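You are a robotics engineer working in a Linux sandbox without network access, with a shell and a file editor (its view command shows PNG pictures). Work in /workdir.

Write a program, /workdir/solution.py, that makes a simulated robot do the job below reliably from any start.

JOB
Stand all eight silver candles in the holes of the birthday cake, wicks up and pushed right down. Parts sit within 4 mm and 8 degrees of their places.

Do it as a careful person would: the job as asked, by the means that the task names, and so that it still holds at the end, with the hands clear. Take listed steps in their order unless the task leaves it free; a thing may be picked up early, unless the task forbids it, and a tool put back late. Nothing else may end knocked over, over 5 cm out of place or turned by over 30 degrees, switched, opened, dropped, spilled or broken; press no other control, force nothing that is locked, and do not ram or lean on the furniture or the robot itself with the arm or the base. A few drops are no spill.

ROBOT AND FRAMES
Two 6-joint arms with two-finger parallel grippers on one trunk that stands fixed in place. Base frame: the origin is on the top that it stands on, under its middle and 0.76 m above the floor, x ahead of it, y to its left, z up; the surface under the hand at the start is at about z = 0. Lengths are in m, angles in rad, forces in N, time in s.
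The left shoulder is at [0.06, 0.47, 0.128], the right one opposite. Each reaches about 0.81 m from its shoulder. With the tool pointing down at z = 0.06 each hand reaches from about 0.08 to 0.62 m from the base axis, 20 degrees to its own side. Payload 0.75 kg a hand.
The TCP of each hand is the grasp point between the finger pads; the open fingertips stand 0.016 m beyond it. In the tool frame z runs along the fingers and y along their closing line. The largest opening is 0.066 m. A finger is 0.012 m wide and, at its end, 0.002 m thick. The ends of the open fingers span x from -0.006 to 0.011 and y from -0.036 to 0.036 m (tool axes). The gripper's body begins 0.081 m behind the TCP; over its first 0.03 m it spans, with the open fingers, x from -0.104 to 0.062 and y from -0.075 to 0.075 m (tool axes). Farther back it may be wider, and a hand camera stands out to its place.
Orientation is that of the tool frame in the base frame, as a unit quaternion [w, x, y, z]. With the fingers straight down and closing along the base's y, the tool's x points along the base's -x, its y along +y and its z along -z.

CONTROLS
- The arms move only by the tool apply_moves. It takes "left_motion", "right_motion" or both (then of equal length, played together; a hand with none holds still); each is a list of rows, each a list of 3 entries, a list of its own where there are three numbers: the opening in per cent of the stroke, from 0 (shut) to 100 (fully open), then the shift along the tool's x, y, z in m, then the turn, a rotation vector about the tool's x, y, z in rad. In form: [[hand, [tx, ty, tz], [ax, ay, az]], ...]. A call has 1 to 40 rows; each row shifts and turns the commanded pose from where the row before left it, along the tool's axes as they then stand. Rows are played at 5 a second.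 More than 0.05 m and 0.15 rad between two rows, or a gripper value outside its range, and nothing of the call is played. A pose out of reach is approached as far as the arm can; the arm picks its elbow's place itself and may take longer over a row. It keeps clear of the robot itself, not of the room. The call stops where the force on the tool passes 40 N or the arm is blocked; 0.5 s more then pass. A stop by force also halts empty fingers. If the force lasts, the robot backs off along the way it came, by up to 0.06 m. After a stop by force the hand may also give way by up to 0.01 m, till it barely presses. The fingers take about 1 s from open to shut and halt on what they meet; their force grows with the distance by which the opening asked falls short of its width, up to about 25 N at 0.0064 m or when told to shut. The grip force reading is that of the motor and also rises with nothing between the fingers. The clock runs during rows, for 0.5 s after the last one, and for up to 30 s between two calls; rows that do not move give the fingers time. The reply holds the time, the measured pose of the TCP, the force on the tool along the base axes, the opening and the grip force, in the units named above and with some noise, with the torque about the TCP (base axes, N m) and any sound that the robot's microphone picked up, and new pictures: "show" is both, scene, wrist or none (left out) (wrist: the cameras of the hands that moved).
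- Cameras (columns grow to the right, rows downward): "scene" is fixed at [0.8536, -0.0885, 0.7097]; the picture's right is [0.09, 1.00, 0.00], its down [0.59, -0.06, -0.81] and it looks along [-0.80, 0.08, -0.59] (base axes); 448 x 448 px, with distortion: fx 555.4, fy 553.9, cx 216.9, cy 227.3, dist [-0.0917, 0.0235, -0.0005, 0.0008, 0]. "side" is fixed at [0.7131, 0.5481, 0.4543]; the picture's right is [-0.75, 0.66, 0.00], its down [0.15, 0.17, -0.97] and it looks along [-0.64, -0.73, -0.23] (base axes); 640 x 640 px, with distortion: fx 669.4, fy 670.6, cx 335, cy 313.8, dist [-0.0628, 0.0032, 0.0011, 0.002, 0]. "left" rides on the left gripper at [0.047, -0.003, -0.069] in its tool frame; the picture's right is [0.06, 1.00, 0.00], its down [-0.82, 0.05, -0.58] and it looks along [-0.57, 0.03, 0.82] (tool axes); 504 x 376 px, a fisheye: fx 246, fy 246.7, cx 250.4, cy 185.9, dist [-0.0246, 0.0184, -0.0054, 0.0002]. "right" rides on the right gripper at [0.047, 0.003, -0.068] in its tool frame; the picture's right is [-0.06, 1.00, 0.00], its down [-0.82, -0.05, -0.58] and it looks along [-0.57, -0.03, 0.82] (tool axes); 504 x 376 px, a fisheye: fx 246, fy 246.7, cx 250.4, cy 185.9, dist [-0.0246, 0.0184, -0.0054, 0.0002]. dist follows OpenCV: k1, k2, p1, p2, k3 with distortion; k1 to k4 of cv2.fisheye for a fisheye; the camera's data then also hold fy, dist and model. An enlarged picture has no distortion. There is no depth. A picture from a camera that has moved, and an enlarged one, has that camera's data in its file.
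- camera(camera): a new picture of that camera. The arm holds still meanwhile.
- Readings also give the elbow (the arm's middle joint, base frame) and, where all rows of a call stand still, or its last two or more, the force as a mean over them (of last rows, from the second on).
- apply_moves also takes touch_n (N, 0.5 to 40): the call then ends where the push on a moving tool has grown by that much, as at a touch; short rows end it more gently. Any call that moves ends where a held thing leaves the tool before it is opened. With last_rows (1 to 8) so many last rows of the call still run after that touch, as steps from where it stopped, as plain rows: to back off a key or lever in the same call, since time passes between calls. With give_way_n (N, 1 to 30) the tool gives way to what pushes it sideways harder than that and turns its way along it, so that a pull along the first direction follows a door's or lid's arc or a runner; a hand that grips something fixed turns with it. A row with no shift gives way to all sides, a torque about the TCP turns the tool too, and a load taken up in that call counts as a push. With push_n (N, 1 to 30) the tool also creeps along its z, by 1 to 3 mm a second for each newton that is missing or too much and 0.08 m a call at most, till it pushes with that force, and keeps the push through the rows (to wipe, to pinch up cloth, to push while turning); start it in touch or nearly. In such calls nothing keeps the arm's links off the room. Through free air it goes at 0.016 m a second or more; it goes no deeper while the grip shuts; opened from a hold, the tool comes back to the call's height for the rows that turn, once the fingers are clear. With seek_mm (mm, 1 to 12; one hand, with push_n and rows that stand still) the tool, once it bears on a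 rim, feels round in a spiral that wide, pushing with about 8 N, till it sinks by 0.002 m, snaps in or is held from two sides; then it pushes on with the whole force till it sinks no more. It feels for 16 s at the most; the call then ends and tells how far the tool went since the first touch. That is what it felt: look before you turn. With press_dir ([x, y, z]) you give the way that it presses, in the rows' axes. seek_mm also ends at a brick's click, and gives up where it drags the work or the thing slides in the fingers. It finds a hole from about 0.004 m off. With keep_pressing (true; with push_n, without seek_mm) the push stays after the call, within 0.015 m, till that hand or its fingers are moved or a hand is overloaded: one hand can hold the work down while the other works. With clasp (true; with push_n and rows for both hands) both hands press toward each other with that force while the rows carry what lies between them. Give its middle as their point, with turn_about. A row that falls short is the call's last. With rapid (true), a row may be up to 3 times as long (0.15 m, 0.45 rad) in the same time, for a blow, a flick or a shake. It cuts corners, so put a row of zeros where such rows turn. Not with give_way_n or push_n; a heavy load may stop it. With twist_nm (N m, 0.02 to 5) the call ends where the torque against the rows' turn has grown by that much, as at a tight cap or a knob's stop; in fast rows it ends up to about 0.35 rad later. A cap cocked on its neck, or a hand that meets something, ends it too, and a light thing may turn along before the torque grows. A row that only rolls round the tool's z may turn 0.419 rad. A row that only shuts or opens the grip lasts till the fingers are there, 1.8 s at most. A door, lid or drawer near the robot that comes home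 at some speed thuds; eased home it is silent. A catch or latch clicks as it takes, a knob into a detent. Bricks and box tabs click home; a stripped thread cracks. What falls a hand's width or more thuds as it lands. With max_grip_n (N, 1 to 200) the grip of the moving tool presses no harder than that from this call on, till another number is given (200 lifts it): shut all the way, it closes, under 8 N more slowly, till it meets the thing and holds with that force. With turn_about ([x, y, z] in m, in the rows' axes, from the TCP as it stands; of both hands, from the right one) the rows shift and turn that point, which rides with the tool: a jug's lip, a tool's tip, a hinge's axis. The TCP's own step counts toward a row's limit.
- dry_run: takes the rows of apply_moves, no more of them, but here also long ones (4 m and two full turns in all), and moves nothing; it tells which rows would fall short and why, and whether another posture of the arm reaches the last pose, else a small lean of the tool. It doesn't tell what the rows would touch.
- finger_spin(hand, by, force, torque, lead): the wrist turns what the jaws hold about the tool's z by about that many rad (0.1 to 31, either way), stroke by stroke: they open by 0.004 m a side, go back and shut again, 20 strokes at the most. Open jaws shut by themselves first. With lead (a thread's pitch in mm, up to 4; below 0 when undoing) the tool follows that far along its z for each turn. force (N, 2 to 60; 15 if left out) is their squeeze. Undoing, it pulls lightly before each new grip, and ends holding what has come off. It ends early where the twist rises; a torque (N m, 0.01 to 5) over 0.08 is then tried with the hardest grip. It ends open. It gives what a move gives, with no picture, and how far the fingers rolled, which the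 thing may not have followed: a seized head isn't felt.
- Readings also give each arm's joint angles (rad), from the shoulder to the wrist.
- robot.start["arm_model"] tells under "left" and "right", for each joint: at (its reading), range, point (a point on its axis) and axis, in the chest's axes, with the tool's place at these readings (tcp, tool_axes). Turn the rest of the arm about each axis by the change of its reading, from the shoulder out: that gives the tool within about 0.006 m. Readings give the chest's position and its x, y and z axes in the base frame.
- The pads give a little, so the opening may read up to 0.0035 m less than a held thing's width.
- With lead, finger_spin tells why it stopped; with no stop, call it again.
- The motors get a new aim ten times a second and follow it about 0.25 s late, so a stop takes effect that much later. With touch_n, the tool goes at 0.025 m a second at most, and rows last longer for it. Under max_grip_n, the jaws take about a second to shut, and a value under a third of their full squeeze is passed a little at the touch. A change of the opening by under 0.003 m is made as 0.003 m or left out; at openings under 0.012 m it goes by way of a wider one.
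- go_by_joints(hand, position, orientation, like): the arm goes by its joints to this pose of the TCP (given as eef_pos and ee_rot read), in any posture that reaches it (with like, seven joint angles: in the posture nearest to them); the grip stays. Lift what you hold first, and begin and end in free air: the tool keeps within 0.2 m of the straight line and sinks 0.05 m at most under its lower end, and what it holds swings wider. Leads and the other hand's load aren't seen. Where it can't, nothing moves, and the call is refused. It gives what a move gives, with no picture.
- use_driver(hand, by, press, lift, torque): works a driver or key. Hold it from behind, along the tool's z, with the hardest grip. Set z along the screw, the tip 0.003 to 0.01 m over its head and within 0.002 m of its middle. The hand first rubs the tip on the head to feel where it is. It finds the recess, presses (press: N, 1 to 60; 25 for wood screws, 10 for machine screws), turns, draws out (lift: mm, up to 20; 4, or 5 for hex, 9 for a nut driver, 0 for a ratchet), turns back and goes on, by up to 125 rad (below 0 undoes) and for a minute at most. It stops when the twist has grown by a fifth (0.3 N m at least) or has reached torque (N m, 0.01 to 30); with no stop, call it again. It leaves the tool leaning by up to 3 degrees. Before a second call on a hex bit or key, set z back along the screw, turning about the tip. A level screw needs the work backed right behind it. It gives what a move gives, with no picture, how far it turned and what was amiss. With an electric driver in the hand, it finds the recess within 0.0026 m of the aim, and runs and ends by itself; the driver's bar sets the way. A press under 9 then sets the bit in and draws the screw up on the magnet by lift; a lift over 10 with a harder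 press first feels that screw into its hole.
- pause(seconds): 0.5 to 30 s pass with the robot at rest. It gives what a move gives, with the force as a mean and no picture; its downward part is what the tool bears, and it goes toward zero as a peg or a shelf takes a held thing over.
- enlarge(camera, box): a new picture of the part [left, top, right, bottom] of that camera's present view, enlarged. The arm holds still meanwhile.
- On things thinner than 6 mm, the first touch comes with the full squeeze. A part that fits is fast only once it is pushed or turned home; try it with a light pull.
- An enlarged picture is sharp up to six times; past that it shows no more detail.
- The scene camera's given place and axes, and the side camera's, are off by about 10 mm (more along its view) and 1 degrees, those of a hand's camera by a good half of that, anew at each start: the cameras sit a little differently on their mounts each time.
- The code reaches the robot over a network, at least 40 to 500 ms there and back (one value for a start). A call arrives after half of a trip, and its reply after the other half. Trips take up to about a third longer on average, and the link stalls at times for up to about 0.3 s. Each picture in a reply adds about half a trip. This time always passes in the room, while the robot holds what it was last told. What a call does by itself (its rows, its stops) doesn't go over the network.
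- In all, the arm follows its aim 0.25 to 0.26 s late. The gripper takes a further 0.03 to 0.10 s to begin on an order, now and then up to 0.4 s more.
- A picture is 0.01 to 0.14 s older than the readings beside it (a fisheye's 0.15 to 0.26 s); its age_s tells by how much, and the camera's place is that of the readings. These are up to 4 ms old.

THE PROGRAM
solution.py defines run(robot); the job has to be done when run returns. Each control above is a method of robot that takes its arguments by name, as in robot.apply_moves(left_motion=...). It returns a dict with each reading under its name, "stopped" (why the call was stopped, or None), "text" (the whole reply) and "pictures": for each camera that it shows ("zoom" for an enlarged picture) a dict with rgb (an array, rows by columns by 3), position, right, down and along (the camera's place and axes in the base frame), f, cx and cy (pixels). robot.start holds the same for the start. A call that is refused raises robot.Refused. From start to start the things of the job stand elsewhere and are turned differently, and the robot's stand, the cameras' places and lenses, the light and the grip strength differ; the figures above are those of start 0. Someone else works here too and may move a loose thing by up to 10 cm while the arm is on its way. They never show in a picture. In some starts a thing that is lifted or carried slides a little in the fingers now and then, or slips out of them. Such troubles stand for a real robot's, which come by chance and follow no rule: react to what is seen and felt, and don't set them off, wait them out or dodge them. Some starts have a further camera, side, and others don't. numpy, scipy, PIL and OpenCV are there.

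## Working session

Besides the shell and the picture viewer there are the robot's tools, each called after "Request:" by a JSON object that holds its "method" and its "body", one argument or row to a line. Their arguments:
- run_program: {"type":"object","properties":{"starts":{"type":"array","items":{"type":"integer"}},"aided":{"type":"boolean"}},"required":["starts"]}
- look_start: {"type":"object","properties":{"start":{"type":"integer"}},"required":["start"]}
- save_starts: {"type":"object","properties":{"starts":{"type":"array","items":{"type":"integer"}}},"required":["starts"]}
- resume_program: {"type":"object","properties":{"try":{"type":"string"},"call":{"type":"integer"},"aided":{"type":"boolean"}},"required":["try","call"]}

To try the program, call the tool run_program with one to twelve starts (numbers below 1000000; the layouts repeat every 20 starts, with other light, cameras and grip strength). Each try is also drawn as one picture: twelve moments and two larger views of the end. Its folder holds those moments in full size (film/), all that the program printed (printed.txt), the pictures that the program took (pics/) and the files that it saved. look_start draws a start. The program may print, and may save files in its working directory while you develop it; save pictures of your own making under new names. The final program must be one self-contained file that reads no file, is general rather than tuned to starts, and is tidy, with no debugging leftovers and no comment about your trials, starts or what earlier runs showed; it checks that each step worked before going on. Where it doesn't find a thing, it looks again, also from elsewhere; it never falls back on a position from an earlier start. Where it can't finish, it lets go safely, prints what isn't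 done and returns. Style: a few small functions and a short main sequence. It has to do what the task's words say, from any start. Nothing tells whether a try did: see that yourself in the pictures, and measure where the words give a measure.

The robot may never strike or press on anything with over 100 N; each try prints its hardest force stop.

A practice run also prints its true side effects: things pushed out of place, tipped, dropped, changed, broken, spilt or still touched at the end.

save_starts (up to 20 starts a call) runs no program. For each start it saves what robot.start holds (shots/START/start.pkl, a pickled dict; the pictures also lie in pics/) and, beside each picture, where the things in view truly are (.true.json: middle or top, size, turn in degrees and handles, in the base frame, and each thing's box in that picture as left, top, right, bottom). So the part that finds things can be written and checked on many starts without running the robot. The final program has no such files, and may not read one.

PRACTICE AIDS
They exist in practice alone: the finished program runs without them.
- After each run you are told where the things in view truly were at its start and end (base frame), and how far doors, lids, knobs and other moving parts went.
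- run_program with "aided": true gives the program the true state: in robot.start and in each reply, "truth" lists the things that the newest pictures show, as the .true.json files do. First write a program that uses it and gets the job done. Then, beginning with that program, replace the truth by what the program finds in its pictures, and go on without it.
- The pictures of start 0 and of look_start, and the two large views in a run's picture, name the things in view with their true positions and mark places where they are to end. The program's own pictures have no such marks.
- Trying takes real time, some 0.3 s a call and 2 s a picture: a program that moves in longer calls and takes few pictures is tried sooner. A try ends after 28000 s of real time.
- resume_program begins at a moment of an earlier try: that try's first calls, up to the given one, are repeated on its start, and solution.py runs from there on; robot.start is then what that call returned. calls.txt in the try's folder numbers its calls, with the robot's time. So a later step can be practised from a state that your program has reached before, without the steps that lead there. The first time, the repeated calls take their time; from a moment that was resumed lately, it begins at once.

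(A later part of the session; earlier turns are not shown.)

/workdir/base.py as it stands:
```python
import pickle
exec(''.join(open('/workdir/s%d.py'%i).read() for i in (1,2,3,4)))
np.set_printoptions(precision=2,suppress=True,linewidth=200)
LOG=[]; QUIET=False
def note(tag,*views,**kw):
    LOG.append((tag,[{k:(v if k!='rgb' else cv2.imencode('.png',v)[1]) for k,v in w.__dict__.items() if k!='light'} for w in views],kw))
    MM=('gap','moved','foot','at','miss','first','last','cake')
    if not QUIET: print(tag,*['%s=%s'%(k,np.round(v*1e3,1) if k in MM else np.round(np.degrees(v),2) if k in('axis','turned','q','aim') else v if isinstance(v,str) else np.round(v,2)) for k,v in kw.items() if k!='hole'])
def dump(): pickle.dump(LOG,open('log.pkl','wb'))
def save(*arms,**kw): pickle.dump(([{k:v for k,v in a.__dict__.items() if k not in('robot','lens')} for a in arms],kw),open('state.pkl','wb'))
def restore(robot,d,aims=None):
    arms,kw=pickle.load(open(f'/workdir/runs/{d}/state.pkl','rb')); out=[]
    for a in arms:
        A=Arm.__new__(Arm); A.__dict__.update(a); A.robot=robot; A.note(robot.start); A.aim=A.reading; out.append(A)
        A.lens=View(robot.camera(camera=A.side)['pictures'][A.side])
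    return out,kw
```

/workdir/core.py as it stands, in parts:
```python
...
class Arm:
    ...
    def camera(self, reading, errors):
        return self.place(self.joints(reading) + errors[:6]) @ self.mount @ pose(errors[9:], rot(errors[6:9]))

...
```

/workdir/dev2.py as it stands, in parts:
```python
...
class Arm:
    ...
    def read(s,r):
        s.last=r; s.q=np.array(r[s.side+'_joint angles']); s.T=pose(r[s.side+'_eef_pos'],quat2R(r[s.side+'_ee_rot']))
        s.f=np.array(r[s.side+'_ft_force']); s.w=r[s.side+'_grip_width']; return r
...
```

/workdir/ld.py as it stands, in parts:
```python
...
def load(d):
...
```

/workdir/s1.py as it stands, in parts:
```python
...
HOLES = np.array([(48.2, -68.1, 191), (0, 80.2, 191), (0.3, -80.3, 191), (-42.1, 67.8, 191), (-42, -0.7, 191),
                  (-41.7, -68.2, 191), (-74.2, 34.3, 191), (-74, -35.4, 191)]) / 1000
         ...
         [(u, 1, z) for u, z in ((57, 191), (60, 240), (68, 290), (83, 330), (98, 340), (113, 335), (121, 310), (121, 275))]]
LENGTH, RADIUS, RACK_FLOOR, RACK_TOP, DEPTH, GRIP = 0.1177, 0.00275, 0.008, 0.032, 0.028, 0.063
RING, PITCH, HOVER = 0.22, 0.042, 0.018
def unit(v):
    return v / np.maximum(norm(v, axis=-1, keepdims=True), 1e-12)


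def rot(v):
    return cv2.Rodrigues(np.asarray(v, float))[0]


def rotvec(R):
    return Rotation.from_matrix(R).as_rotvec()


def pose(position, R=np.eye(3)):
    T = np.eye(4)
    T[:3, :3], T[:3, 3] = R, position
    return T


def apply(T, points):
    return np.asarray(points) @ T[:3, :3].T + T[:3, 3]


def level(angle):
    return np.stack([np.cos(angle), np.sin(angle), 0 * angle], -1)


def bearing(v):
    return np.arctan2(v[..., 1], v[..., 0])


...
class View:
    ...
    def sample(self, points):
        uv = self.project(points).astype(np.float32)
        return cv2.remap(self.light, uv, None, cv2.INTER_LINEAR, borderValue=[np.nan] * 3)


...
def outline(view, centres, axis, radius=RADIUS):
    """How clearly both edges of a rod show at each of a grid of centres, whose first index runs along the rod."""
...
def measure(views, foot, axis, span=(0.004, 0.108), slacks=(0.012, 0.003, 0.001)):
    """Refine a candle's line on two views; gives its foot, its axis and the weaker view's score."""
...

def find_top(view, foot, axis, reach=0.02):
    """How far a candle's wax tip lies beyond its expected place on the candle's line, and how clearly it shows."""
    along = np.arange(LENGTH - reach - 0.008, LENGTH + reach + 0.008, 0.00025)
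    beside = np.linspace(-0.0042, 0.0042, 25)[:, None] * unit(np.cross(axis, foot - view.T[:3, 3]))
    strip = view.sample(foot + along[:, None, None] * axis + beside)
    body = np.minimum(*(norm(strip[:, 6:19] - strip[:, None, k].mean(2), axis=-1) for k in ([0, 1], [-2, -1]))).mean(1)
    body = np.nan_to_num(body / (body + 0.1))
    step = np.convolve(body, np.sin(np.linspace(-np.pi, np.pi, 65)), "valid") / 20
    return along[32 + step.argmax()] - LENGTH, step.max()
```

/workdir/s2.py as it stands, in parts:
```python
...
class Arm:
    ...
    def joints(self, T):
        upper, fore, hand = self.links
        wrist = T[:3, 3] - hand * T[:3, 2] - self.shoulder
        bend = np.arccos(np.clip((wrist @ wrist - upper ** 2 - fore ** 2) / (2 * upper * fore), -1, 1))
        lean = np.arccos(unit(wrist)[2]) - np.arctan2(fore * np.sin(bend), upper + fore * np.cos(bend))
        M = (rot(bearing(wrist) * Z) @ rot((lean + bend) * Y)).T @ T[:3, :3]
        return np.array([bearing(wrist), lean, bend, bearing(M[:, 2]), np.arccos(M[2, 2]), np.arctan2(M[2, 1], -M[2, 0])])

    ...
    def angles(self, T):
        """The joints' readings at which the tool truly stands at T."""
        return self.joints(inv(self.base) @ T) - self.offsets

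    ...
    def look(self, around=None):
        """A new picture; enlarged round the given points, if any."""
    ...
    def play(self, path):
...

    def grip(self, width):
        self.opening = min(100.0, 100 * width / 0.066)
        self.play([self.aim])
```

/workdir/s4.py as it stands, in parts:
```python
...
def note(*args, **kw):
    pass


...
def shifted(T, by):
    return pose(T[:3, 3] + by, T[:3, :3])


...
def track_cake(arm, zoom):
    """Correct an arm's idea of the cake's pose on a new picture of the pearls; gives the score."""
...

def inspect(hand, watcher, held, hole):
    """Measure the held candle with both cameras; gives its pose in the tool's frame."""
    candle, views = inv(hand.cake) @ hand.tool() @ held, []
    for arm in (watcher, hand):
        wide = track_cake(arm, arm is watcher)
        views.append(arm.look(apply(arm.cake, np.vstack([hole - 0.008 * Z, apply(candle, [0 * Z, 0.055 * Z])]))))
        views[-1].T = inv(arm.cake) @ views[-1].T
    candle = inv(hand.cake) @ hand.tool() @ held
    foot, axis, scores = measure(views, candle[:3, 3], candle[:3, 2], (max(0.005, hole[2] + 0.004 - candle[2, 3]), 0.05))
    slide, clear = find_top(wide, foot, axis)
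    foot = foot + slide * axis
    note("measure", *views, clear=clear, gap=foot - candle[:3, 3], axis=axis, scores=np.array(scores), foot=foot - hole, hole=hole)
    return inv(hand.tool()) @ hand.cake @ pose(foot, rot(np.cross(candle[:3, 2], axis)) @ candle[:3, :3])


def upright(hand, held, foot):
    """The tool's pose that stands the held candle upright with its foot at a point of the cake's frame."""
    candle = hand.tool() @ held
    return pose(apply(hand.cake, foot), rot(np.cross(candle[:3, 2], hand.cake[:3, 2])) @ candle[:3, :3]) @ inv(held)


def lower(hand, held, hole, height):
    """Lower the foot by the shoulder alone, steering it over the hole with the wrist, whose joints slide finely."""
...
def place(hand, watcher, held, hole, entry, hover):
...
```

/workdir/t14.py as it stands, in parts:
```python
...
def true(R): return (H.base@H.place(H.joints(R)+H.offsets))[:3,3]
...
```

View /workdir/viz/a.png

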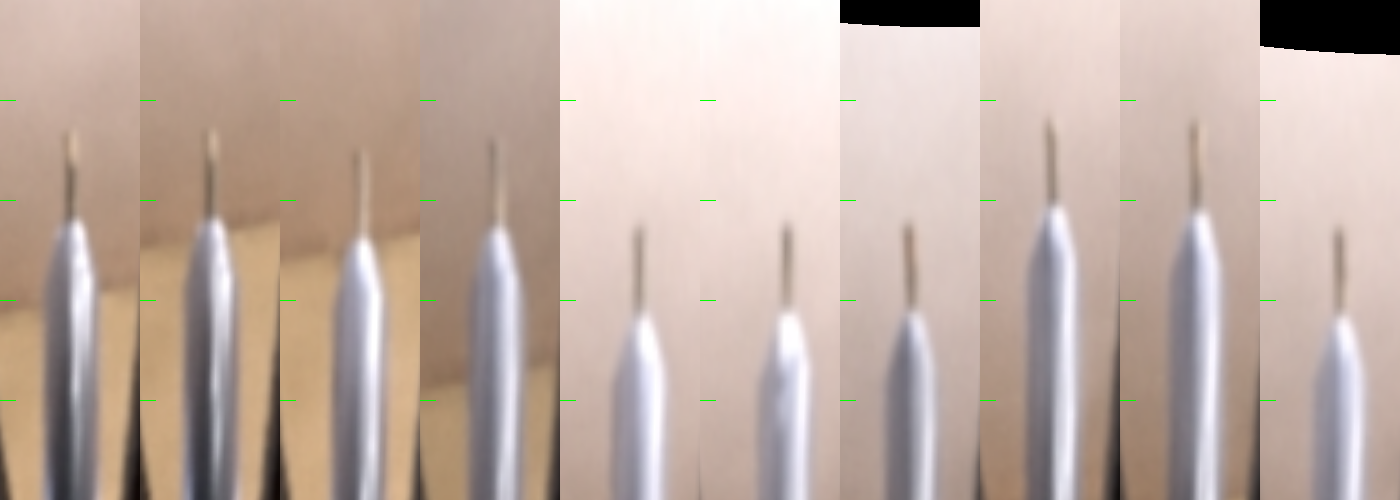

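```bash
cd /workdir && python - <<'E'
s=open('s1.py').read()
i=s.index('def find_top')
s=s[:i]+'''def find_foot(views, foot, axis, reach):
    """How far a candle's lower end lies above its expected place on the candle's line, and how clearly it shows."""
    along, arc, score = np.arange(-reach - 0.008, reach + 0.008, 0.0002)[:, None, None], np.linspace(-0.9, 0.9, 7)[:, None], 0
    for view in views:
        side = unit(np.cross(axis, foot - view.T[:3, 3]))
        rim = foot + along * axis + 0.0023 * (np.sin(arc) * side + np.cos(arc) * np.cross(axis, side))
        step = np.nan_to_num(view.sample(rim + 0.0005 * axis) - view.sample(rim - 0.0005 * axis)).mean(1)
        end = np.maximum(step @ [-0.5, 0.3, 1], 0) + 0.3 * norm(step, axis=1)
        flanks = np.correlate(outline(view, foot + along * axis, axis)[:, 0], np.sign(np.arange(-40, 41)) / 40)
        score = score + (end / (end + 0.08))[40:-40] + 2 * flanks
    return along[40 + score.argmax(), 0, 0], score.max() / len(views)


def find_top(view, foot, axis, reach):
    """How far a candle's wax tip lies beyond its expected place on the candle's line, and how well its shape matches."""
    along, beside = np.arange(-reach - 0.012, reach + 0.012, 0.00025), np.linspace(-0.005, 0.005, 41)
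    side = unit(np.cross(axis, foot - view.T[:3, 3]))
    strip = view.sample(foot + (LENGTH + along[:, None, None]) * axis + beside[:, None] * side)
    contrast = np.nan_to_num(np.minimum(*(norm(strip - strip[:, None, k], axis=-1) for k in (1, -2))))
    width = np.interp(np.linspace(-12, 12, 97), [-7, 0, 0.3, 9, 9.3], [2.75, 1, 0.5, 0.5, -1]) / 1000
    shape = np.abs(beside[5:-5]) < width[:, None]
    match = cv2.matchTemplate(np.float32(contrast / (contrast + 0.05)), np.float32(shape), cv2.TM_CCOEFF_NORMED).max(1)
    return along[48 + match.argmax()], match.max()
'''
open('s1.py','w').write(s)
E
cat > t13.py <<'E'
from base import *; from ld import load; import sys
L=load(sys.argv[1])
for t,V,k in L:
    if t=='track' and k['side']=='right': last=V[0]
    if t=='measure':
        f=k['foot']+k['hole']; a,sa=find_top(last,f,k['axis'],0.025); b,sb=find_foot(V,f,k['axis'],0.025)
        print('top z %.1f (%.2f)  foot z %.1f (%.2f)  diff %.1f'%((k['foot'][2]+a)*1e3,sa,(k['foot'][2]+b)*1e3,sb,(a-b)*1e3), (k['foot'][:2]-k['axis'][:2]*k['foot'][2])*1e3)
E
python t13.py 017_start20; echo; python t13.py 016_start20
```

```text
top z 20.7 (0.87)  foot z 18.3 (1.58)  diff 2.4 [0.55 3.6 ]
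top z 20.4 (0.87)  foot z 18.2 (1.35)  diff 2.2 [0.85 3.45]
top z 9.3 (0.87)  foot z 6.5 (1.09)  diff 2.9 [-0.2   0.18]
top z 3.5 (0.84)  foot z 0.7 (1.42)  diff 2.9 [-6.89  0.88]
top z 7.7 (0.83)  foot z 5.1 (1.18)  diff 2.6 [-1.02 -2.16]
top z 3.2 (0.85)  foot z -0.2 (1.31)  diff 3.4 [-3.38  0.49]
top z 10.0 (0.85)  foot z 6.7 (1.21)  diff 3.3 [-2.25 -3.09]
top z 4.2 (0.85)  foot z 1.0 (1.24)  diff 3.2 [-4.58 -1.14]
top z 8.6 (0.90)  foot z 5.1 (1.09)  diff 3.6 [-1.13 -0.7 ]
top z -0.0 (0.89)  foot z -1.7 (1.34)  diff 1.7 [ 0.51 -0.37]
top z -0.8 (0.83)  foot z -2.7 (1.16)  diff 1.9 [ 0.86 -1.44]
top z -3.7 (0.88)  foot z -1.8 (1.16)  diff -1.9 [0.67 0.13]
top z -0.3 (0.90)  foot z -0.8 (1.22)  diff 0.6 [ 1.31 -0.97]
top z -10.5 (0.90)  foot z -1.4 (1.37)  diff -9.1 [-0.25  0.11]
top z 1.5 (0.91)  foot z -1.5 (1.15)  diff 3.0 [ 0.16 -1.34]
top z -12.0 (0.88)  foot z -2.0 (1.30)  diff -10.0 [ 0.09 -0.99]
top z 9.9 (0.88)  foot z 7.7 (1.07)  diff 2.2 [-1.12 -0.92]
top z -0.1 (0.88)  foot z -1.4 (1.45)  diff 1.4 [-0.09  0.07]
top z -3.1 (0.87)  foot z -1.5 (1.36)  diff -1.6 [0.17 0.23]
top z 8.7 (0.88)  foot z 5.5 (1.16)  diff 3.3 [-1.24  0.19]
top z 3.3 (0.88)  foot z 0.9 (1.07)  diff 2.4 [-3.76 -0.23]
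top z 10.3 (0.90)  foot z 7.3 (0.96)  diff 3.0 [ 1.   -2.52]
top z -25.7 (0.56)  foot z -1.7 (1.01)  diff -24.0 [-8.67 -2.85]

top z 20.5 (0.87)  foot z 18.3 (1.50)  diff 2.2 [0.66 3.51]
top z 11.1 (0.87)  foot z -1.2 (0.97)  diff 12.3 [-0.03 -0.54]
top z 3.1 (0.85)  foot z 0.4 (1.24)  diff 2.7 [-4.84  0.93]
top z 13.1 (0.84)  foot z 10.2 (1.00)  diff 2.9 [-2.42 -2.95]
top z 3.4 (0.84)  foot z 0.3 (1.66)  diff 3.1 [-0.98 -0.48]
top z 14.5 (0.85)  foot z 11.6 (1.31)  diff 2.9 [-0.26 -2.89]
top z 3.4 (0.84)  foot z 0.3 (1.46)  diff 3.1 [ 1.08 -0.95]
top z 15.1 (0.83)  foot z 11.9 (1.17)  diff 3.2 [-1.72 -1.01]
top z 3.5 (0.84)  foot z 0.3 (1.55)  diff 3.2 [-1.6  -0.19]
top z 16.6 (0.86)  foot z 12.9 (1.46)  diff 3.7 [ 0.26 -1.47]
top z 2.7 (0.84)  foot z -0.7 (1.37)  diff 3.4 [-0.04  0.4 ]
```

```bash
cd /workdir && python - <<'E'
s=open('s1.py').read()
s=s.replace("LENGTH, RADIUS, RACK_FLOOR, RACK_TOP, DEPTH, GRIP = 0.1177,","LENGTH, RADIUS, RACK_FLOOR, RACK_TOP, DEPTH, GRIP = 0.1205,")
open('s1.py','w').write(s)
s=open('s4.py').read()
a=s.index('def inspect'); b=s.index('def upright')
s=s[:a]+'''def inspect(hand, watcher, held, hole):
    """Measure the held candle with both cameras; gives its pose in the tool's frame."""
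    hand.pause()
    candle, views = inv(hand.cake) @ hand.tool() @ held, []
    for arm in (watcher, hand):
        wide = track_cake(arm, arm is watcher)
        views.append(arm.look(apply(arm.cake, np.vstack([hole - 0.008 * Z, apply(candle, [0 * Z, 0.055 * Z])]))))
        views[-1].T = inv(arm.cake) @ views[-1].T
    tool = inv(hand.cake) @ hand.tool()
    hand.pause()
    hand.cake, candle = hand.tool() @ inv(tool), tool @ held
    foot, axis, scores = measure(views, candle[:3, 3], candle[:3, 2], (max(0.005, hole[2] + 0.004 - candle[2, 3]), 0.05))
    slide, match = find_top(wide, foot, axis, 0.02)
    foot, rest = foot + slide * axis, (0, 0)
    if foot[2] > hole[2] + 0.004:
        rest = find_foot(views, foot, axis, 0.0025)
        foot = foot + rest[0] * axis
    note("measure", *views, match=match, rest=rest[0] * 1e3, gap=foot - candle[:3, 3], axis=axis, scores=np.array(scores), foot=foot - hole, hole=hole)
    return inv(tool) @ pose(foot, rot(np.cross(candle[:3, 2], axis)) @ candle[:3, :3])


'''+s[b:]
open('s4.py','w').write(s)
s=open('s2.py').read()
s=s.replace('''    def grip(self, width):''','''    def pause(self):
        self.note(self.robot.pause(seconds=0.5))

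    def glide(self, path, step=0.002):
        """Follow nearby poses, leading each joint by its sag and by the friction that it meets."""
        q, aim, rows = self.joints(self.reading), self.joints(self.aim), []
        self.sag = np.clip(self.sag, aim - q - self.friction, aim - q + self.friction)
        for T in path:
            first, q = q, self.angles(T)
            way = np.clip((q - first) / 0.002, -1, 1)
            n = int(max(norm((self.place(q) - self.place(first))[:3, 3]) / step, np.abs(q - first).sum() / 0.06)) + 1
            rows += [self.place(p + self.sag + way * self.friction) for p in np.linspace(first, q, n + 1)]
        self.play(rows + rows[-1:])
        moved = np.abs(self.joints(self.reading) - first) > 0.003
        self.sag += 0.6 * moved * (q - self.joints(self.reading))

    def grip(self, width):''')
open('s2.py','w').write(s)
E
cat > flow.py <<'E'
from base import *
import base
def leaning(hand,ref,held,foot,axis):
    candle=inv(hand.cake)@ref@held
    c=np.cross(candle[:3,2],axis)
    return hand.cake@pose(foot,rot(unit(c)*np.arcsin(norm(c)))@candle[:3,:3])@inv(held)
def run(robot):
  try:
    (hand,watcher),kw=restore(robot,'014_start20'); hole=HOLES[4]; base.QUIET=True
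    hand.friction=np.radians([.18,.66,.5,.25,.33,.2]); hand.sag=np.radians([0,-.5,0,0,0,0])
    held=inv(kw['hover'])@pose(kw['hover'][:3,3]-GRIP*Z); ref=kw['hover']
    held=inspect(hand,watcher,held,hole); held=inspect(hand,watcher,held,hole)
    foot=lambda:(inv(hand.cake)@hand.tool()@held)[:3,3]-hole
    u=level(bearing(ref[:3,2])-np.pi/2); v=np.cross(Z,u); B=np.array([u,v,Z])
    def at(th,du,z,off): return leaning(hand,ref,held,hole+(np.array([du,0,z])+off)@B/1e3,np.cos(np.radians(th))*Z+np.sin(np.radians(th))*u)
    for off in ((0,0,0),(0,1,0),(0,-1,0),(1,0,0),(-1,0,0),(0,0,.7),(0,0,-.7)):
        hand.glide([at(19,-2,14,off)],0.004); hand.glide([at(17.5,-2,9,off)])
        h0=held; held=inspect(hand,watcher,held,hole); print('TRY',off,'inhand',(inv(h0)@held)[:3,3]*1e3,'foot',B@foot()*1e3)
        old=hand.cake,watcher.cake
        for P in ([(16.3,-2,5)],[(15.2,-2,2)],[(14.3,-2,-.2)],[(12.5,2,-1.1)],[(10.5,1,-3)],[(7,.4,-5)]):
            hand.glide([at(*p,off) for p in P]); print('    ',P[-1],B@foot()*1e3-off)
        h0=held; held=inspect(hand,watcher,held,hole)
        print('   => foot',B@foot()*1e3,'inhand',(inv(h0)@held)[:3,3]*1e3,np.degrees(rotvec((inv(h0)@held)[:3,:3])),'sink %.1f'%((watcher.cake-old[1])[2,3]*1e3))
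        hand.glide([at(7,0,5,(0,0,0)),at(10,0,14,(0,0,0))]); hand.cake,watcher.cake=old
  finally: dump()
E
```

```text
(no output)
```

Request:
{"method": "resume_program", "body": {
  "try": "014_start20",
  "call": 88,
  "aided": true
}}

```text
start 20: the program ran to its end; ended at 371 s after 161 calls; force stops 0; side effects: candle is still touched; picture: runs/022_start20/film.png
truly, at the start (base frame, m): silver birthday candle middle [0.203, 0.124, 0.072], turned 179.0 degrees; silver birthday candle middle [0.202, 0.082, 0.072], turned 179.0 degrees; silver birthday candle middle [0.202, 0.04, 0.072], turned 179.0 degrees; silver birthday candle middle [0.201, -0.002, 0.072], turned 179.0 degrees; silver birthday candle middle [0.2, -0.044, 0.072], turned 179.0 degrees; silver birthday candle middle [0.199, -0.086, 0.072], turned 179.0 degrees; silver birthday candle middle [0.199, -0.128, 0.072], turned 179.0 degrees; silver birthday candle middle [0.198, -0.17, 0.072], turned 179.0 degrees; pearl cake pick middle [0.496, -0.138, 0.242], turned -90.0 degrees; pearl cake pick middle [0.496, 0.01, 0.237], turned 90.0 degrees; chocolate birthday cake middle [0.47, -0.07, 0.157], turned 0.0 degrees; pearl cake pick middle [0.561, -0.066, 0.252], turned 0.0 degrees; greeting card middle [0.501, 0.52, 0.074], turned -85.0 degrees; black mobile phone middle [0.29, 0.44, 0.005], turned -80.0 degrees; phone side button middle [0.324, 0.408, 0.005], slid to -0.0 (shut 0.0, open 0.001); glass cake stand middle [0.47, -0.07, 0.053], turned 180.0 degrees
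truly, at the end (base frame, m): silver birthday candle middle [0.203, 0.124, 0.072], turned 179.0 degrees; silver birthday candle middle [0.202, 0.082, 0.072], turned 179.0 degrees; silver birthday candle middle [0.202, 0.04, 0.072], turned 179.0 degrees; silver birthday candle middle [0.201, -0.002, 0.072], turned 179.0 degrees; silver birthday candle middle [0.2, -0.044, 0.072], turned 179.0 degrees; silver birthday candle middle [0.199, -0.086, 0.072], turned 179.0 degrees; silver birthday candle middle [0.199, -0.128, 0.072], turned 179.0 degrees; silver birthday candle middle [0.434, -0.084, 0.265], turned -180.0 degrees; pearl cake pick middle [0.493, -0.138, 0.242], turned -93.0 degrees; pearl cake pick middle [0.484, 0.009, 0.236], turned 101.0 degrees; chocolate birthday cake middle [0.47, -0.07, 0.157], turned 0.0 degrees; pearl cake pick middle [0.561, -0.071, 0.252], turned -8.0 degrees; glass cake stand middle [0.47, -0.07, 0.053], turned -180.0 degrees; wooden candle block middle [0.201, -0.023, 0.016], turned -91.0 degrees; lighter safety slide middle [0.285, -0.28, 0.011], slid to -0.0 (shut 0.0, open 0.008); red candle lighter middle [0.305, -0.304, 0.011], turned 20.0 degrees
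truly, parts that move: phone side button slides from 0 (shut) to 1 (open) mm: -0 at the start, -0 to -0 on the way, -0 at the end; lighter safety slide slides from 0 (shut) to 8 (open) mm: -0 at the start, -0 to -0 on the way, -0 at the end
1, -3) [ 1.39 -0.64 -3.05]
     (7, 0.4, -5) [ 0.79  0.01 -4.7 ]
   => foot [-0.76  0.94 -5.85] inhand [ 0.44  0.9  -1.25] [ 0.6  -0.94  0.  ] sink 0.2
TRY (0, 1, 0) inhand [-0.28  0.01  1.05] foot [-3.21  1.5  12.36]
     (16.3, -2, 5) [-0.25  0.17  4.53]
     (15.2, -2, 2) [-1.91  1.2   3.03]
     (14.3, -2, -0.2) [-2.21  0.24  1.05]
     (12.5, 2, -1.1) [ 0.47 -1.04 -2.2 ]
     (10.5, 1, -3) [ 0.36 -0.46 -3.66]
     (7, 0.4, -5) [ 0.89 -0.26 -4.41]
   => foot [ 0.3   0.68 -5.  ] inhand [-0.56  0.07 -0.75] [ 0.48  0.74 -0.  ] sink 0.0
TRY (0, -1, 0) inhand [-0.1   0.01  0.7 ] foot [-1.79 -0.47 13.58]
     (16.3, -2, 5) [-0.4  -0.39  2.96]
     (15.2, -2, 2) [-2.82  0.46  3.59]
     (14.3, -2, -0.2) [-1.84 -0.27  0.65]
     (12.5, 2, -1.1) [0.81 0.29 0.53]
     (10.5, 1, -3) [ 0.96  0.43 -0.71]
     (7, 0.4, -5) [ 0.99  1.14 -5.27]
   => foot [ 0.12 -3.81  1.18] inhand [-4.77 -1.43  3.26] [-1.19  4.16  0.  ] sink -1.6
TRY (1, 0, 0) inhand [-2.72 -1.52  0.2 ] foot [ 0.51 -0.69 10.28]
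     (16.3, -2, 5) [-3.52 -0.65  5.94]
     (15.2, -2, 2) [-2.09  0.6   2.1 ]
     (14.3, -2, -0.2) [-1.45 -0.15  0.24]
     (12.5, 2, -1.1) [-0.18 -0.83 -0.26]
     (10.5, 1, -3) [-0.08 -1.01 -2.04]
     (7, 0.4, -5) [-0.17 -0.46 -6.55]
   => foot [ 0.08  0.77 -6.3 ] inhand [ 0.76  0.63 -0.25] [ 0.48 -1.01 -0.  ] sink 0.0
TRY (-1, 0, 0) inhand [ 0.08 -0.41  0.3 ] foot [-0.69  0.04  9.6 ]
     (16.3, -2, 5) [-2.32 -0.66  4.73]
     (15.2, -2, 2) [-2.17 -0.47  2.7 ]
     (14.3, -2, -0.2) [-1.38  1.28  1.34]
     (12.5, 2, -1.1) [ 1.21  0.06 -1.65]
     (10.5, 1, -3) [ 0.85  0.21 -3.51]
     (7, 0.4, -5) [ 0.92  0.18 -4.53]
   => foot [-0.17  0.56 -4.78] inhand [ 0.16 -0.42 -0.25] [-0.68 -0.28 -0.  ] sink -0.0
TRY (0, 0, 0.7) inhand [-0.13  0.32  0.35] foot [-0.85 -1.    8.77]
     (16.3, -2, 5) [-1.84  0.63  7.73]
     (15.2, -2, 2) [-0.57  0.73  2.42]
     (14.3, -2, -0.2) [-2.54 -0.22  0.21]
     (12.5, 2, -1.1) [-0.57 -0.94 -0.1 ]
     (10.5, 1, -3) [ 0.25 -0.1  -4.48]
     (7, 0.4, -5) [ 0.61 -0.67 -4.68]
   => foot [ 0.17 -0.02 -4.62] inhand [ 0.57  0.47 -0.25] [ 0.91 -0.71 -0.  ] sink -0.1
TRY (0, 0, -0.7) inhand [0.38 0.09 0.25] foot [-2.16  1.22 11.01]
     (16.3, -2, 5) [-3.02 -0.35  5.11]
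     (15.2, -2, 2) [-1.28  0.19  1.97]
     (14.3, -2, -0.2) [-1.51  0.25 -0.42]
     (12.5, 2, -1.1) [-0.12 -0.67 -0.98]
     (10.5, 1, -3) [-0.06 -0.85 -2.37]
     (7, 0.4, -5) [-0.27 -1.28 -5.86]
   => foot [ 0.15  0.45 -6.38] inhand [1.62 0.32 0.01] [ 0.23 -1.33  0.  ] sink -0.2
```

```bash
cd /workdir && cat runs/022_start20/printed.txt | head -70
```

```text
TRY (0, 0, 0) inhand [-0.16 -0.12  0.8 ] foot [-0.68 -0.19  8.63]
     (16.3, -2, 5) [-1.86  0.68  5.96]
     (15.2, -2, 2) [-2.11  0.29  2.76]
     (14.3, -2, -0.2) [-1.25  0.5   0.96]
     (12.5, 2, -1.1) [ 1.08 -0.22 -1.12]
     (10.5, 1, -3) [ 1.39 -0.64 -3.05]
     (7, 0.4, -5) [ 0.79  0.01 -4.7 ]
   => foot [-0.76  0.94 -5.85] inhand [ 0.44  0.9  -1.25] [ 0.6  -0.94  0.  ] sink 0.2
TRY (0, 1, 0) inhand [-0.28  0.01  1.05] foot [-3.21  1.5  12.36]
     (16.3, -2, 5) [-0.25  0.17  4.53]
     (15.2, -2, 2) [-1.91  1.2   3.03]
     (14.3, -2, -0.2) [-2.21  0.24  1.05]
     (12.5, 2, -1.1) [ 0.47 -1.04 -2.2 ]
     (10.5, 1, -3) [ 0.36 -0.46 -3.66]
     (7, 0.4, -5) [ 0.89 -0.26 -4.41]
   => foot [ 0.3   0.68 -5.  ] inhand [-0.56  0.07 -0.75] [ 0.48  0.74 -0.  ] sink 0.0
TRY (0, -1, 0) inhand [-0.1   0.01  0.7 ] foot [-1.79 -0.47 13.58]
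     (16.3, -2, 5) [-0.4  -0.39  2.96]
     (15.2, -2, 2) [-2.82  0.46  3.59]
     (14.3, -2, -0.2) [-1.84 -0.27  0.65]
     (12.5, 2, -1.1) [0.81 0.29 0.53]
     (10.5, 1, -3) [ 0.96  0.43 -0.71]
     (7, 0.4, -5) [ 0.99  1.14 -5.27]
   => foot [ 0.12 -3.81  1.18] inhand [-4.77 -1.43  3.26] [-1.19  4.16  0.  ] sink -1.6
TRY (1, 0, 0) inhand [-2.72 -1.52  0.2 ] foot [ 0.51 -0.69 10.28]
     (16.3, -2, 5) [-3.52 -0.65  5.94]
     (15.2, -2, 2) [-2.09  0.6   2.1 ]
     (14.3, -2, -0.2) [-1.45 -0.15  0.24]
     (12.5, 2, -1.1) [-0.18 -0.83 -0.26]
     (10.5, 1, -3) [-0.08 -1.01 -2.04]
     (7, 0.4, -5) [-0.17 -0.46 -6.55]
   => foot [ 0.08  0.77 -6.3 ] inhand [ 0.76  0.63 -0.25] [ 0.48 -1.01 -0.  ] sink 0.0
TRY (-1, 0, 0) inhand [ 0.08 -0.41  0.3 ] foot [-0.69  0.04  9.6 ]
     (16.3, -2, 5) [-2.32 -0.66  4.73]
     (15.2, -2, 2) [-2.17 -0.47  2.7 ]
     (14.3, -2, -0.2) [-1.38  1.28  1.34]
     (12.5, 2, -1.1) [ 1.21  0.06 -1.65]
     (10.5, 1, -3) [ 0.85  0.21 -3.51]
     (7, 0.4, -5) [ 0.92  0.18 -4.53]
   => foot [-0.17  0.56 -4.78] inhand [ 0.16 -0.42 -0.25] [-0.68 -0.28 -0.  ] sink -0.0
TRY (0, 0, 0.7) inhand [-0.13  0.32  0.35] foot [-0.85 -1.    8.77]
     (16.3, -2, 5) [-1.84  0.63  7.73]
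     (15.2, -2, 2) [-0.57  0.73  2.42]
     (14.3, -2, -0.2) [-2.54 -0.22  0.21]
     (12.5, 2, -1.1) [-0.57 -0.94 -0.1 ]
     (10.5, 1, -3) [ 0.25 -0.1  -4.48]
     (7, 0.4, -5) [ 0.61 -0.67 -4.68]
   => foot [ 0.17 -0.02 -4.62] inhand [ 0.57  0.47 -0.25] [ 0.91 -0.71 -0.  ] sink -0.1
TRY (0, 0, -0.7) inhand [0.38 0.09 0.25] foot [-2.16  1.22 11.01]
     (16.3, -2, 5) [-3.02 -0.35  5.11]
     (15.2, -2, 2) [-1.28  0.19  1.97]
     (14.3, -2, -0.2) [-1.51  0.25 -0.42]
     (12.5, 2, -1.1) [-0.12 -0.67 -0.98]
     (10.5, 1, -3) [-0.06 -0.85 -2.37]
     (7, 0.4, -5) [-0.27 -1.28 -5.86]
   => foot [ 0.15  0.45 -6.38] inhand [1.62 0.32 0.01] [ 0.23 -1.33  0.  ] sink -0.2
```

```bash
cd /workdir
python - <<'E'
s=open('flow.py').read()
s=s.replace("hole=HOLES[4]; base","hole=HOLES[4]+[.00055,.00015,0]; base")
s=s.replace("    for off in ((0,0,0),(0,1,0),(0,-1,0),(1,0,0),(-1,0,0),(0,0,.7),(0,0,-.7)):",
"""    def picks(tag):
        r=robot.camera(camera='scene'); print('      picks',tag,[(t['turn_deg'] if 'turn_deg' in t else t.get('turn'),t['centre']) for t in r['truth'] if 'pick' in t['name'] or 'cake' in t['name']])
    picks('start')
    for off in ((0,0,0),(0,0,0),(0,0,0),(0,0,0),(0,-2,0),(0,0,0)):""")
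s=s.replace("hand.glide([at(*p,off) for p in P]); print('    ',P[-1],B@foot()*1e3-off)","hand.glide([at(*p,off) for p in P])")
s=s.replace("hand.cake,watcher.cake=old","hand.cake,watcher.cake=old; picks('after'); robot.pause(seconds=30); picks('waited')")
open('flow.py','w').write(s)
E
python -c "
import json;print(json.load(open('/workdir/shots/0/pics/000_scene.true.json'))[:1])" 2>/dev/null || ls shots/0 shots/0/pics; cat lib.py | head -20
```

```text
shots/0:
pics
start.pkl

shots/0/pics:
000_left.json
000_left.png
000_left.true.json
000_right.json
000_right.png
000_right.true.json
000_scene.json
000_scene.png
000_scene.true.json
000_side.json
000_side.png
000_side.true.json
import numpy as np, cv2, json, pickle
def project(p, P):
    P=np.asarray(P,float); sh=P.shape[:-1]
    d=P.reshape(-1,3)-np.asarray(p['position'])
    x=d@np.asarray(p['right']); y=d@np.asarray(p['down']); z=d@np.asarray(p['along'])
    k=p.get('dist'); fy=p.get('fy',p['f'])
    if p.get('model')=='fisheye':
        r=np.hypot(x,y); th=np.arctan2(r,z); t2=th*th
        td=th*(1+t2*(k[0]+t2*(k[1]+t2*(k[2]+t2*k[3]))))
        s=td/np.maximum(r,1e-12); u=x*s; v=y*s
    else:
        u=x/z; v=y/z
        if k is not None:
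            r2=u*u+v*v; rad=1+r2*(k[0]+r2*(k[1]+r2*k[4]))
            u,v=u*rad+2*k[2]*u*v+k[3]*(r2+2*u*u), v*rad+k[2]*(r2+2*v*v)+2*k[3]*u*v
    return np.stack([u*p['f']+p['cx'],v*fy+p['cy']],-1).reshape(sh+(2,))
def rectify(p,c,z,half=0.13,res=0.0006):
    n=int(2*half/res); a=(np.arange(n)-n/2)*res
    X,Y=np.meshgrid(c[0]+a,c[1]+a,indexing='ij')
    uv=project(p,np.stack([X,Y,np.full_like(X,z)],-1)).astype(np.float32)
```

```bash
cd /workdir && head -c 900 shots/0/pics/000_scene.true.json
```

```text
{"time_s": 0.0, "things": [{"name": "silver birthday candle", "centre": [0.203, 0.124, 0.072], "size": [0.006, 0.006, 0.127], "yaw": 179.0, "tilt": 0, "foot_top_z": [0.008, 0.135], "box": [301, 263, 309, 312]}, {"name": "silver birthday candle", "centre": [0.202, 0.082, 0.072], "size": [0.006, 0.006, 0.127], "yaw": 179.0, "tilt": 0, "foot_top_z": [0.008, 0.135], "box": [277, 264, 284, 314]}, {"name": "silver birthday candle", "centre": [0.202, 0.04, 0.072], "size": [0.006, 0.006, 0.127], "yaw": 179.0, "tilt": 0, "foot_top_z": [0.008, 0.135], "box": [252, 266, 257, 315]}, {"name": "silver birthday candle", "centre": [0.201, -0.002, 0.072], "size": [0.006, 0.006, 0.127], "yaw": 179.0, "tilt": 0, "foot_top_z": [0.008, 0.135], "box": [227, 268, 231, 317]}, {"name": "silver birthday candle", "centre": [0.2, -0.044, 0.072], "size": [0.006, 0.006, 0.127], "yaw": 179.0, "tilt": 0, "foot_top_z": 
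```

```bash
cd /workdir && python - <<'E'
s=open('flow.py').read()
s=s.replace("""[(t['turn_deg'] if 'turn_deg' in t else t.get('turn'),t['centre']) for t in r['truth'] if 'pick' in t['name'] or 'cake' in t['name']]""","""[(t['yaw'],t['tilt']) for t in sorted(r['truth'],key=lambda t:t['centre'][1]) if 'pick' in t['name']]""")
open('flow.py','w').write(s)
E
```

```text
(no output)
```

Request:
{"method": "resume_program", "body": {
  "try": "014_start20",
  "call": 88,
  "aided": true
}}

```text
start 20: the program ran to its end; ended at 535 s after 159 calls; force stops 0; side effects: candle is still touched; picture: runs/023_start20/film.png
truly, at the start (base frame, m): silver birthday candle middle [0.203, 0.124, 0.072], turned 179.0 degrees; silver birthday candle middle [0.202, 0.082, 0.072], turned 179.0 degrees; silver birthday candle middle [0.202, 0.04, 0.072], turned 179.0 degrees; silver birthday candle middle [0.201, -0.002, 0.072], turned 179.0 degrees; silver birthday candle middle [0.2, -0.044, 0.072], turned 179.0 degrees; silver birthday candle middle [0.199, -0.086, 0.072], turned 179.0 degrees; silver birthday candle middle [0.199, -0.128, 0.072], turned 179.0 degrees; silver birthday candle middle [0.198, -0.17, 0.072], turned 179.0 degrees; pearl cake pick middle [0.496, -0.138, 0.242], turned -90.0 degrees; pearl cake pick middle [0.496, 0.01, 0.237], turned 90.0 degrees; chocolate birthday cake middle [0.47, -0.07, 0.157], turned 0.0 degrees; pearl cake pick middle [0.561, -0.066, 0.252], turned 0.0 degrees; greeting card middle [0.501, 0.52, 0.074], turned -85.0 degrees; black mobile phone middle [0.29, 0.44, 0.005], turned -80.0 degrees; phone side button middle [0.324, 0.408, 0.005], slid to -0.0 (shut 0.0, open 0.001); glass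 cake stand middle [0.47, -0.07, 0.053], turned 180.0 degrees
truly, at the end (base frame, m): silver birthday candle middle [0.203, 0.124, 0.072], turned 179.0 degrees; silver birthday candle middle [0.202, 0.082, 0.072], turned 179.0 degrees; silver birthday candle middle [0.202, 0.04, 0.072], turned 179.0 degrees; silver birthday candle middle [0.201, -0.002, 0.072], turned 179.0 degrees; silver birthday candle middle [0.2, -0.044, 0.072], turned 179.0 degrees; silver birthday candle middle [0.199, -0.086, 0.072], turned 179.0 degrees; silver birthday candle middle [0.199, -0.128, 0.072], turned 179.0 degrees; silver birthday candle middle [0.433, -0.083, 0.272], turned 180.0 degrees; pearl cake pick middle [0.492, -0.138, 0.242], turned -94.0 degrees; chocolate birthday cake middle [0.47, -0.07, 0.157], turned 0.0 degrees; pearl cake pick middle [0.499, 0.01, 0.236], turned 87.0 degrees; pearl cake pick middle [0.561, -0.069, 0.252], turned -4.0 degrees; glass cake stand middle [0.47, -0.07, 0.053], turned 180.0 degrees; wooden candle block middle [0.201, -0.023, 0.016], turned -91.0 degrees; lighter safety slide middle [0.285, -0.28, 0.011], slid to -0.0 (shut 0.0, open 0.008); red candle lighter middle [0.305, -0.304, 0.011], turned 20.0 degrees
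truly, parts that move: phone side button slides from 0 (shut) to 1 (open) mm: -0 at the start, -0 to -0 on the way, -0 at the end; lighter safety slide slides from 0 (shut) to 8 (open) mm: -0 at the start, -0 to -0 on the way, -0 at the end
      picks start [(-90.0, 1), (0.0, 1), (90.0, 1)]
TRY (0, 0, 0) inhand [-0.25 -0.03  0.75] foot [-0.52 -0.65  6.17]
   => foot [-0.34  0.41 -6.2 ] inhand [-0.06  0.64 -1.25] [ 0.21 -0.19 -0.  ] sink 0.3
      picks after [(-90.0, 1), (0.0, 1), (90.0, 1)]
      picks waited [(-90.0, 1), (0.0, 1), (90.0, 1)]
TRY (0, 0, 0) inhand [-0.44 -0.48  0.9 ] foot [-1.4  -0.52 10.73]
   => foot [-0.2   0.51 -4.28] inhand [-0.67 -0.18 -0.5 ] [-0.1   0.44 -0.  ] sink -0.0
      picks after [(-90.0, 1), (0.0, 1), (90.0, 1)]
      picks waited [(-90.0, 1), (0.0, 1), (90.0, 1)]
TRY (0, 0, 0) inhand [-0.38  0.39  1.3 ] foot [-1.85 -1.57  9.04]
   => foot [-0.    0.31 -7.08] inhand [ 0.13  0.04 -1.  ] [ 0.2  -0.15  0.  ] sink 0.0
      picks after [(-90.0, 1), (0.0, 1), (90.0, 1)]
      picks waited [(-90.0, 1), (0.0, 1), (90.0, 1)]
TRY (0, 0, 0) inhand [-0.42 -0.1   0.65] foot [-1.24  0.18 10.43]
   => foot [ 0.15 -0.32 -5.16] inhand [-0.11  0.03 -0.5 ] [-0.35  0.34  0.  ] sink 0.0
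      picks after [(-90.0, 1), (0.0, 1), (90.0, 1)]
      picks waited [(-90.0, 1), (0.0, 1), (90.0, 1)]
TRY (0, -2, 0) inhand [ 0.03 -0.23  0.65] foot [ 0.52 -3.15  8.58]
   => foot [ 1.09 -7.47  1.06] inhand [-6.62 -2.31  3.5 ] [-2.23  6.06 -0.  ] sink -1.9
      picks after [(-92.0, 1), (-2.0, 1), (88.0, 1)]
      picks waited [(-92.0, 1), (-2.0, 1), (88.0, 1)]
TRY (0, 0, 0) inhand [-5.07 -1.38  0.62] foot [ 0.74 -5.94  6.98]
   => foot [ 0.03  0.21 -4.38] inhand [-0.01  0.17  0.24] [-0. -0. -0.] sink 0.0
      picks after [(-94.0, 1), (-4.0, 1), (87.0, 1)]
      picks waited [(-94.0, 1), (-4.0, 1), (87.0, 1)]
```

```bash
cd /workdir && sed -i 's/GRIP = 0.1205,/GRIP = 0.1198,/' s1.py && cat > flow.py <<'E'
from base import *
import base
def leaning(hand,ref,held,foot,axis):
    candle=inv(hand.cake)@ref@held
    c=np.cross(candle[:3,2],axis)
    return hand.cake@pose(foot,rot(unit(c)*np.arcsin(norm(c)))@candle[:3,:3])@inv(held)
def run(robot):
  try:
    (hand,watcher),kw=restore(robot,'014_start20'); hole=HOLES[4]+[.00055,.00015,0]; base.QUIET=True
    hand.friction=np.radians([.18,.66,.5,.25,.33,.2]); hand.sag=np.radians([0,-.5,0,0,0,0])
    held=inv(kw['hover'])@pose(kw['hover'][:3,3]-GRIP*Z); ref=kw['hover']
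    held=inspect(hand,watcher,held,hole)
    foot=lambda:(inv(hand.cake)@hand.tool()@held)[:3,3]-hole
    u=level(bearing(ref[:3,2])-np.pi/2); v=np.cross(Z,u); B=np.array([u,v,Z])
    def at(th,du,z,off=0): return leaning(hand,ref,held,hole+(np.array([du,0,z])+off)@B/1e3,np.cos(np.radians(th))*Z+np.sin(np.radians(th))*u)
    def picks(tag):
        r=robot.camera(camera='scene'); print('      picks',tag,[(t['yaw'],t['tilt']) for t in sorted(r['truth'],key=lambda t:t['centre'][1]) if 'pick' in t['name']],[(t['centre'],t['tilt'],t['foot_top_z']) for t in r['truth'] if 'silver' in t['name'] and t['centre'][2]>.2])
    hand.glide([at(17,-2,14)],0.004); hand.glide([at(15.5,-2,10)])
    held=inspect(hand,watcher,held,hole)
    for P in ([(14.3,-2,5)],[(13.2,-2,2)],[(12.3,-2,-.2)],[(10.5,2,-1.1)],[(8.5,1,-3)],[(6,.4,-5)]):
        hand.glide([at(*p) for p in P]); print('    ',P[-1],B@foot()*1e3)
    h0=held; held=inspect(hand,watcher,held,hole)
    print('   => foot',B@foot()*1e3,'inhand',(inv(h0)@held)[:3,3]*1e3)
    for p in ((3,0,-8),(0.5,0,-12),(0,0,-16)):
        hand.glide([at(*p)]); print('    ',p,B@foot()*1e3)
    picks('held')
    hand.grip(0.012); hand.pause(); picks('released'); robot.pause(seconds=5); picks('later')
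    hand.grip(0); picks('regrasped')
    for k in range(5):
        hand.glide([at(0,0,-17.5-1.5*k)]); print('    ',-17.5-1.5*k,B@foot()*1e3,np.degrees(hand.sag)); picks('push')
    hand.glide([at(0,0,-16)]); hand.grip(0.012); hand.go(shifted(hand.tool(),-0.03*v+0.01*Z),0.005); picks('end')
  finally: dump()
E
```

```text
(no output)
```

Request:
{"method": "resume_program", "body": {
  "try": "014_start20",
  "call": 88,
  "aided": true
}}

```text
start 20: the program ran to its end; ended at 231 s after 53 calls; force stops 0; side effects: none; picture: runs/024_start20/film.png
truly, at the start (base frame, m): silver birthday candle middle [0.203, 0.124, 0.072], turned 179.0 degrees; silver birthday candle middle [0.202, 0.082, 0.072], turned 179.0 degrees; silver birthday candle middle [0.202, 0.04, 0.072], turned 179.0 degrees; silver birthday candle middle [0.201, -0.002, 0.072], turned 179.0 degrees; silver birthday candle middle [0.2, -0.044, 0.072], turned 179.0 degrees; silver birthday candle middle [0.199, -0.086, 0.072], turned 179.0 degrees; silver birthday candle middle [0.199, -0.128, 0.072], turned 179.0 degrees; silver birthday candle middle [0.198, -0.17, 0.072], turned 179.0 degrees; pearl cake pick middle [0.496, -0.138, 0.242], turned -90.0 degrees; pearl cake pick middle [0.496, 0.01, 0.237], turned 90.0 degrees; chocolate birthday cake middle [0.47, -0.07, 0.157], turned 0.0 degrees; pearl cake pick middle [0.561, -0.066, 0.252], turned 0.0 degrees; greeting card middle [0.501, 0.52, 0.074], turned -85.0 degrees; black mobile phone middle [0.29, 0.44, 0.005], turned -80.0 degrees; phone side button middle [0.324, 0.408, 0.005], slid to -0.0 (shut 0.0, open 0.001); glass cake stand middle [0.47, -0.07, 0.053], turned 180.0 degrees
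truly, at the end (base frame, m): silver birthday candle middle [0.203, 0.124, 0.072], turned 179.0 degrees; silver birthday candle middle [0.202, 0.082, 0.072], turned 179.0 degrees; silver birthday candle middle [0.202, 0.04, 0.072], turned 179.0 degrees; silver birthday candle middle [0.201, -0.002, 0.072], turned 179.0 degrees; silver birthday candle middle [0.2, -0.044, 0.072], turned 179.0 degrees; silver birthday candle middle [0.199, -0.086, 0.072], turned 179.0 degrees; silver birthday candle middle [0.199, -0.128, 0.072], turned 179.0 degrees; silver birthday candle middle [0.431, -0.07, 0.229], turned 179.0 degrees; chocolate birthday cake middle [0.47, -0.07, 0.157], turned 0.0 degrees; pearl cake pick middle [0.496, -0.138, 0.242], turned -90.0 degrees; pearl cake pick middle [0.496, 0.01, 0.237], turned 90.0 degrees; pearl cake pick middle [0.561, -0.067, 0.252], turned -1.0 degrees; glass cake stand middle [0.47, -0.07, 0.053], turned 180.0 degrees; wooden candle block middle [0.201, -0.023, 0.016], turned -91.0 degrees; lighter safety slide middle [0.285, -0.28, 0.011], slid to -0.0 (shut 0.0, open 0.008); red candle lighter middle [0.305, -0.304, 0.011], turned 20.0 degrees
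truly, parts that move: phone side button slides from 0 (shut) to 1 (open) mm: -0 at the start, -0 to -0 on the way, -0 at the end; lighter safety slide slides from 0 (shut) to 8 (open) mm: -0 at the start, -0 to -0 on the way, -0 at the end
     (14.3, -2, 5) [-1.18 -0.76  3.78]
     (13.2, -2, 2) [-3.26  1.05  3.47]
     (12.3, -2, -0.2) [-0.49 -0.18 -0.91]
     (10.5, 2, -1.1) [-0.24  0.17  0.58]
     (8.5, 1, -3) [ 1.2  -0.62 -2.64]
     (6, 0.4, -5) [ 0.86  0.31 -5.49]
   => foot [-0.16  0.57 -5.32] inhand [-0.53  0.58 -0.25]
     (3, 0, -8) [-0.28  0.04 -7.53]
     (0.5, 0, -12) [  0.12   0.84 -11.51]
     (0, 0, -16) [ -0.85   0.13 -16.28]
      picks held [(-90.0, 1), (0.0, 1), (90.0, 1)] [([0.43, -0.069, 0.24], 1, [0.176, 0.303])]
      picks released [(-90.0, 1), (0.0, 1), (90.0, 1)] [([0.429, -0.071, 0.229], 0, [0.165, 0.292])]
      picks later [(-90.0, 1), (0.0, 1), (90.0, 1)] [([0.429, -0.071, 0.229], 0, [0.165, 0.292])]
      picks regrasped [(-90.0, 1), (0.0, 1), (90.0, 1)] [([0.429, -0.069, 0.229], 2, [0.165, 0.292])]
     -17.5 [  0.59  -0.32 -19.36] [-0.03 -0.6   0.09  0.29  0.03 -0.19]
      picks push [(-90.0, 1), (0.0, 1), (90.0, 1)] [([0.429, -0.071, 0.229], 1, [0.165, 0.292])]
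     -19.0 [ -0.44   0.34 -18.78] [-0.03 -0.63  0.09  0.27  0.16 -0.32]
      picks push [(-90.0, 1), (0.0, 1), (90.0, 1)] [([0.429, -0.07, 0.229], 1, [0.166, 0.293])]
     -20.5 [  1.02   0.7  -20.47] [-0.03 -0.63 -0.    0.48  0.16 -0.46]
      picks push [(-90.0, 1), (0.0, 1), (90.0, 1)] [([0.429, -0.071, 0.228], 1, [0.164, 0.291])]
     -22.0 [ -0.47   0.68 -20.67] [-0.03 -0.63 -0.07  0.47  0.45 -0.46]
      picks push [(-90.0, 1), (0.0, 1), (90.0, 1)] [([0.429, -0.07, 0.227], 0, [0.164, 0.291])]
     -23.5 [  0.92   0.12 -20.97] [-0.02 -0.62 -0.07  0.51  0.33 -0.43]
      picks push [(-90.0, 1), (-1.0, 1), (90.0, 1)] [([0.429, -0.071, 0.227], 1, [0.164, 0.291])]
      picks end [(-90.0, 1), (-1.0, 1), (90.0, 1)] [([0.43, -0.07, 0.229], 0, [0.165, 0.292])]
```

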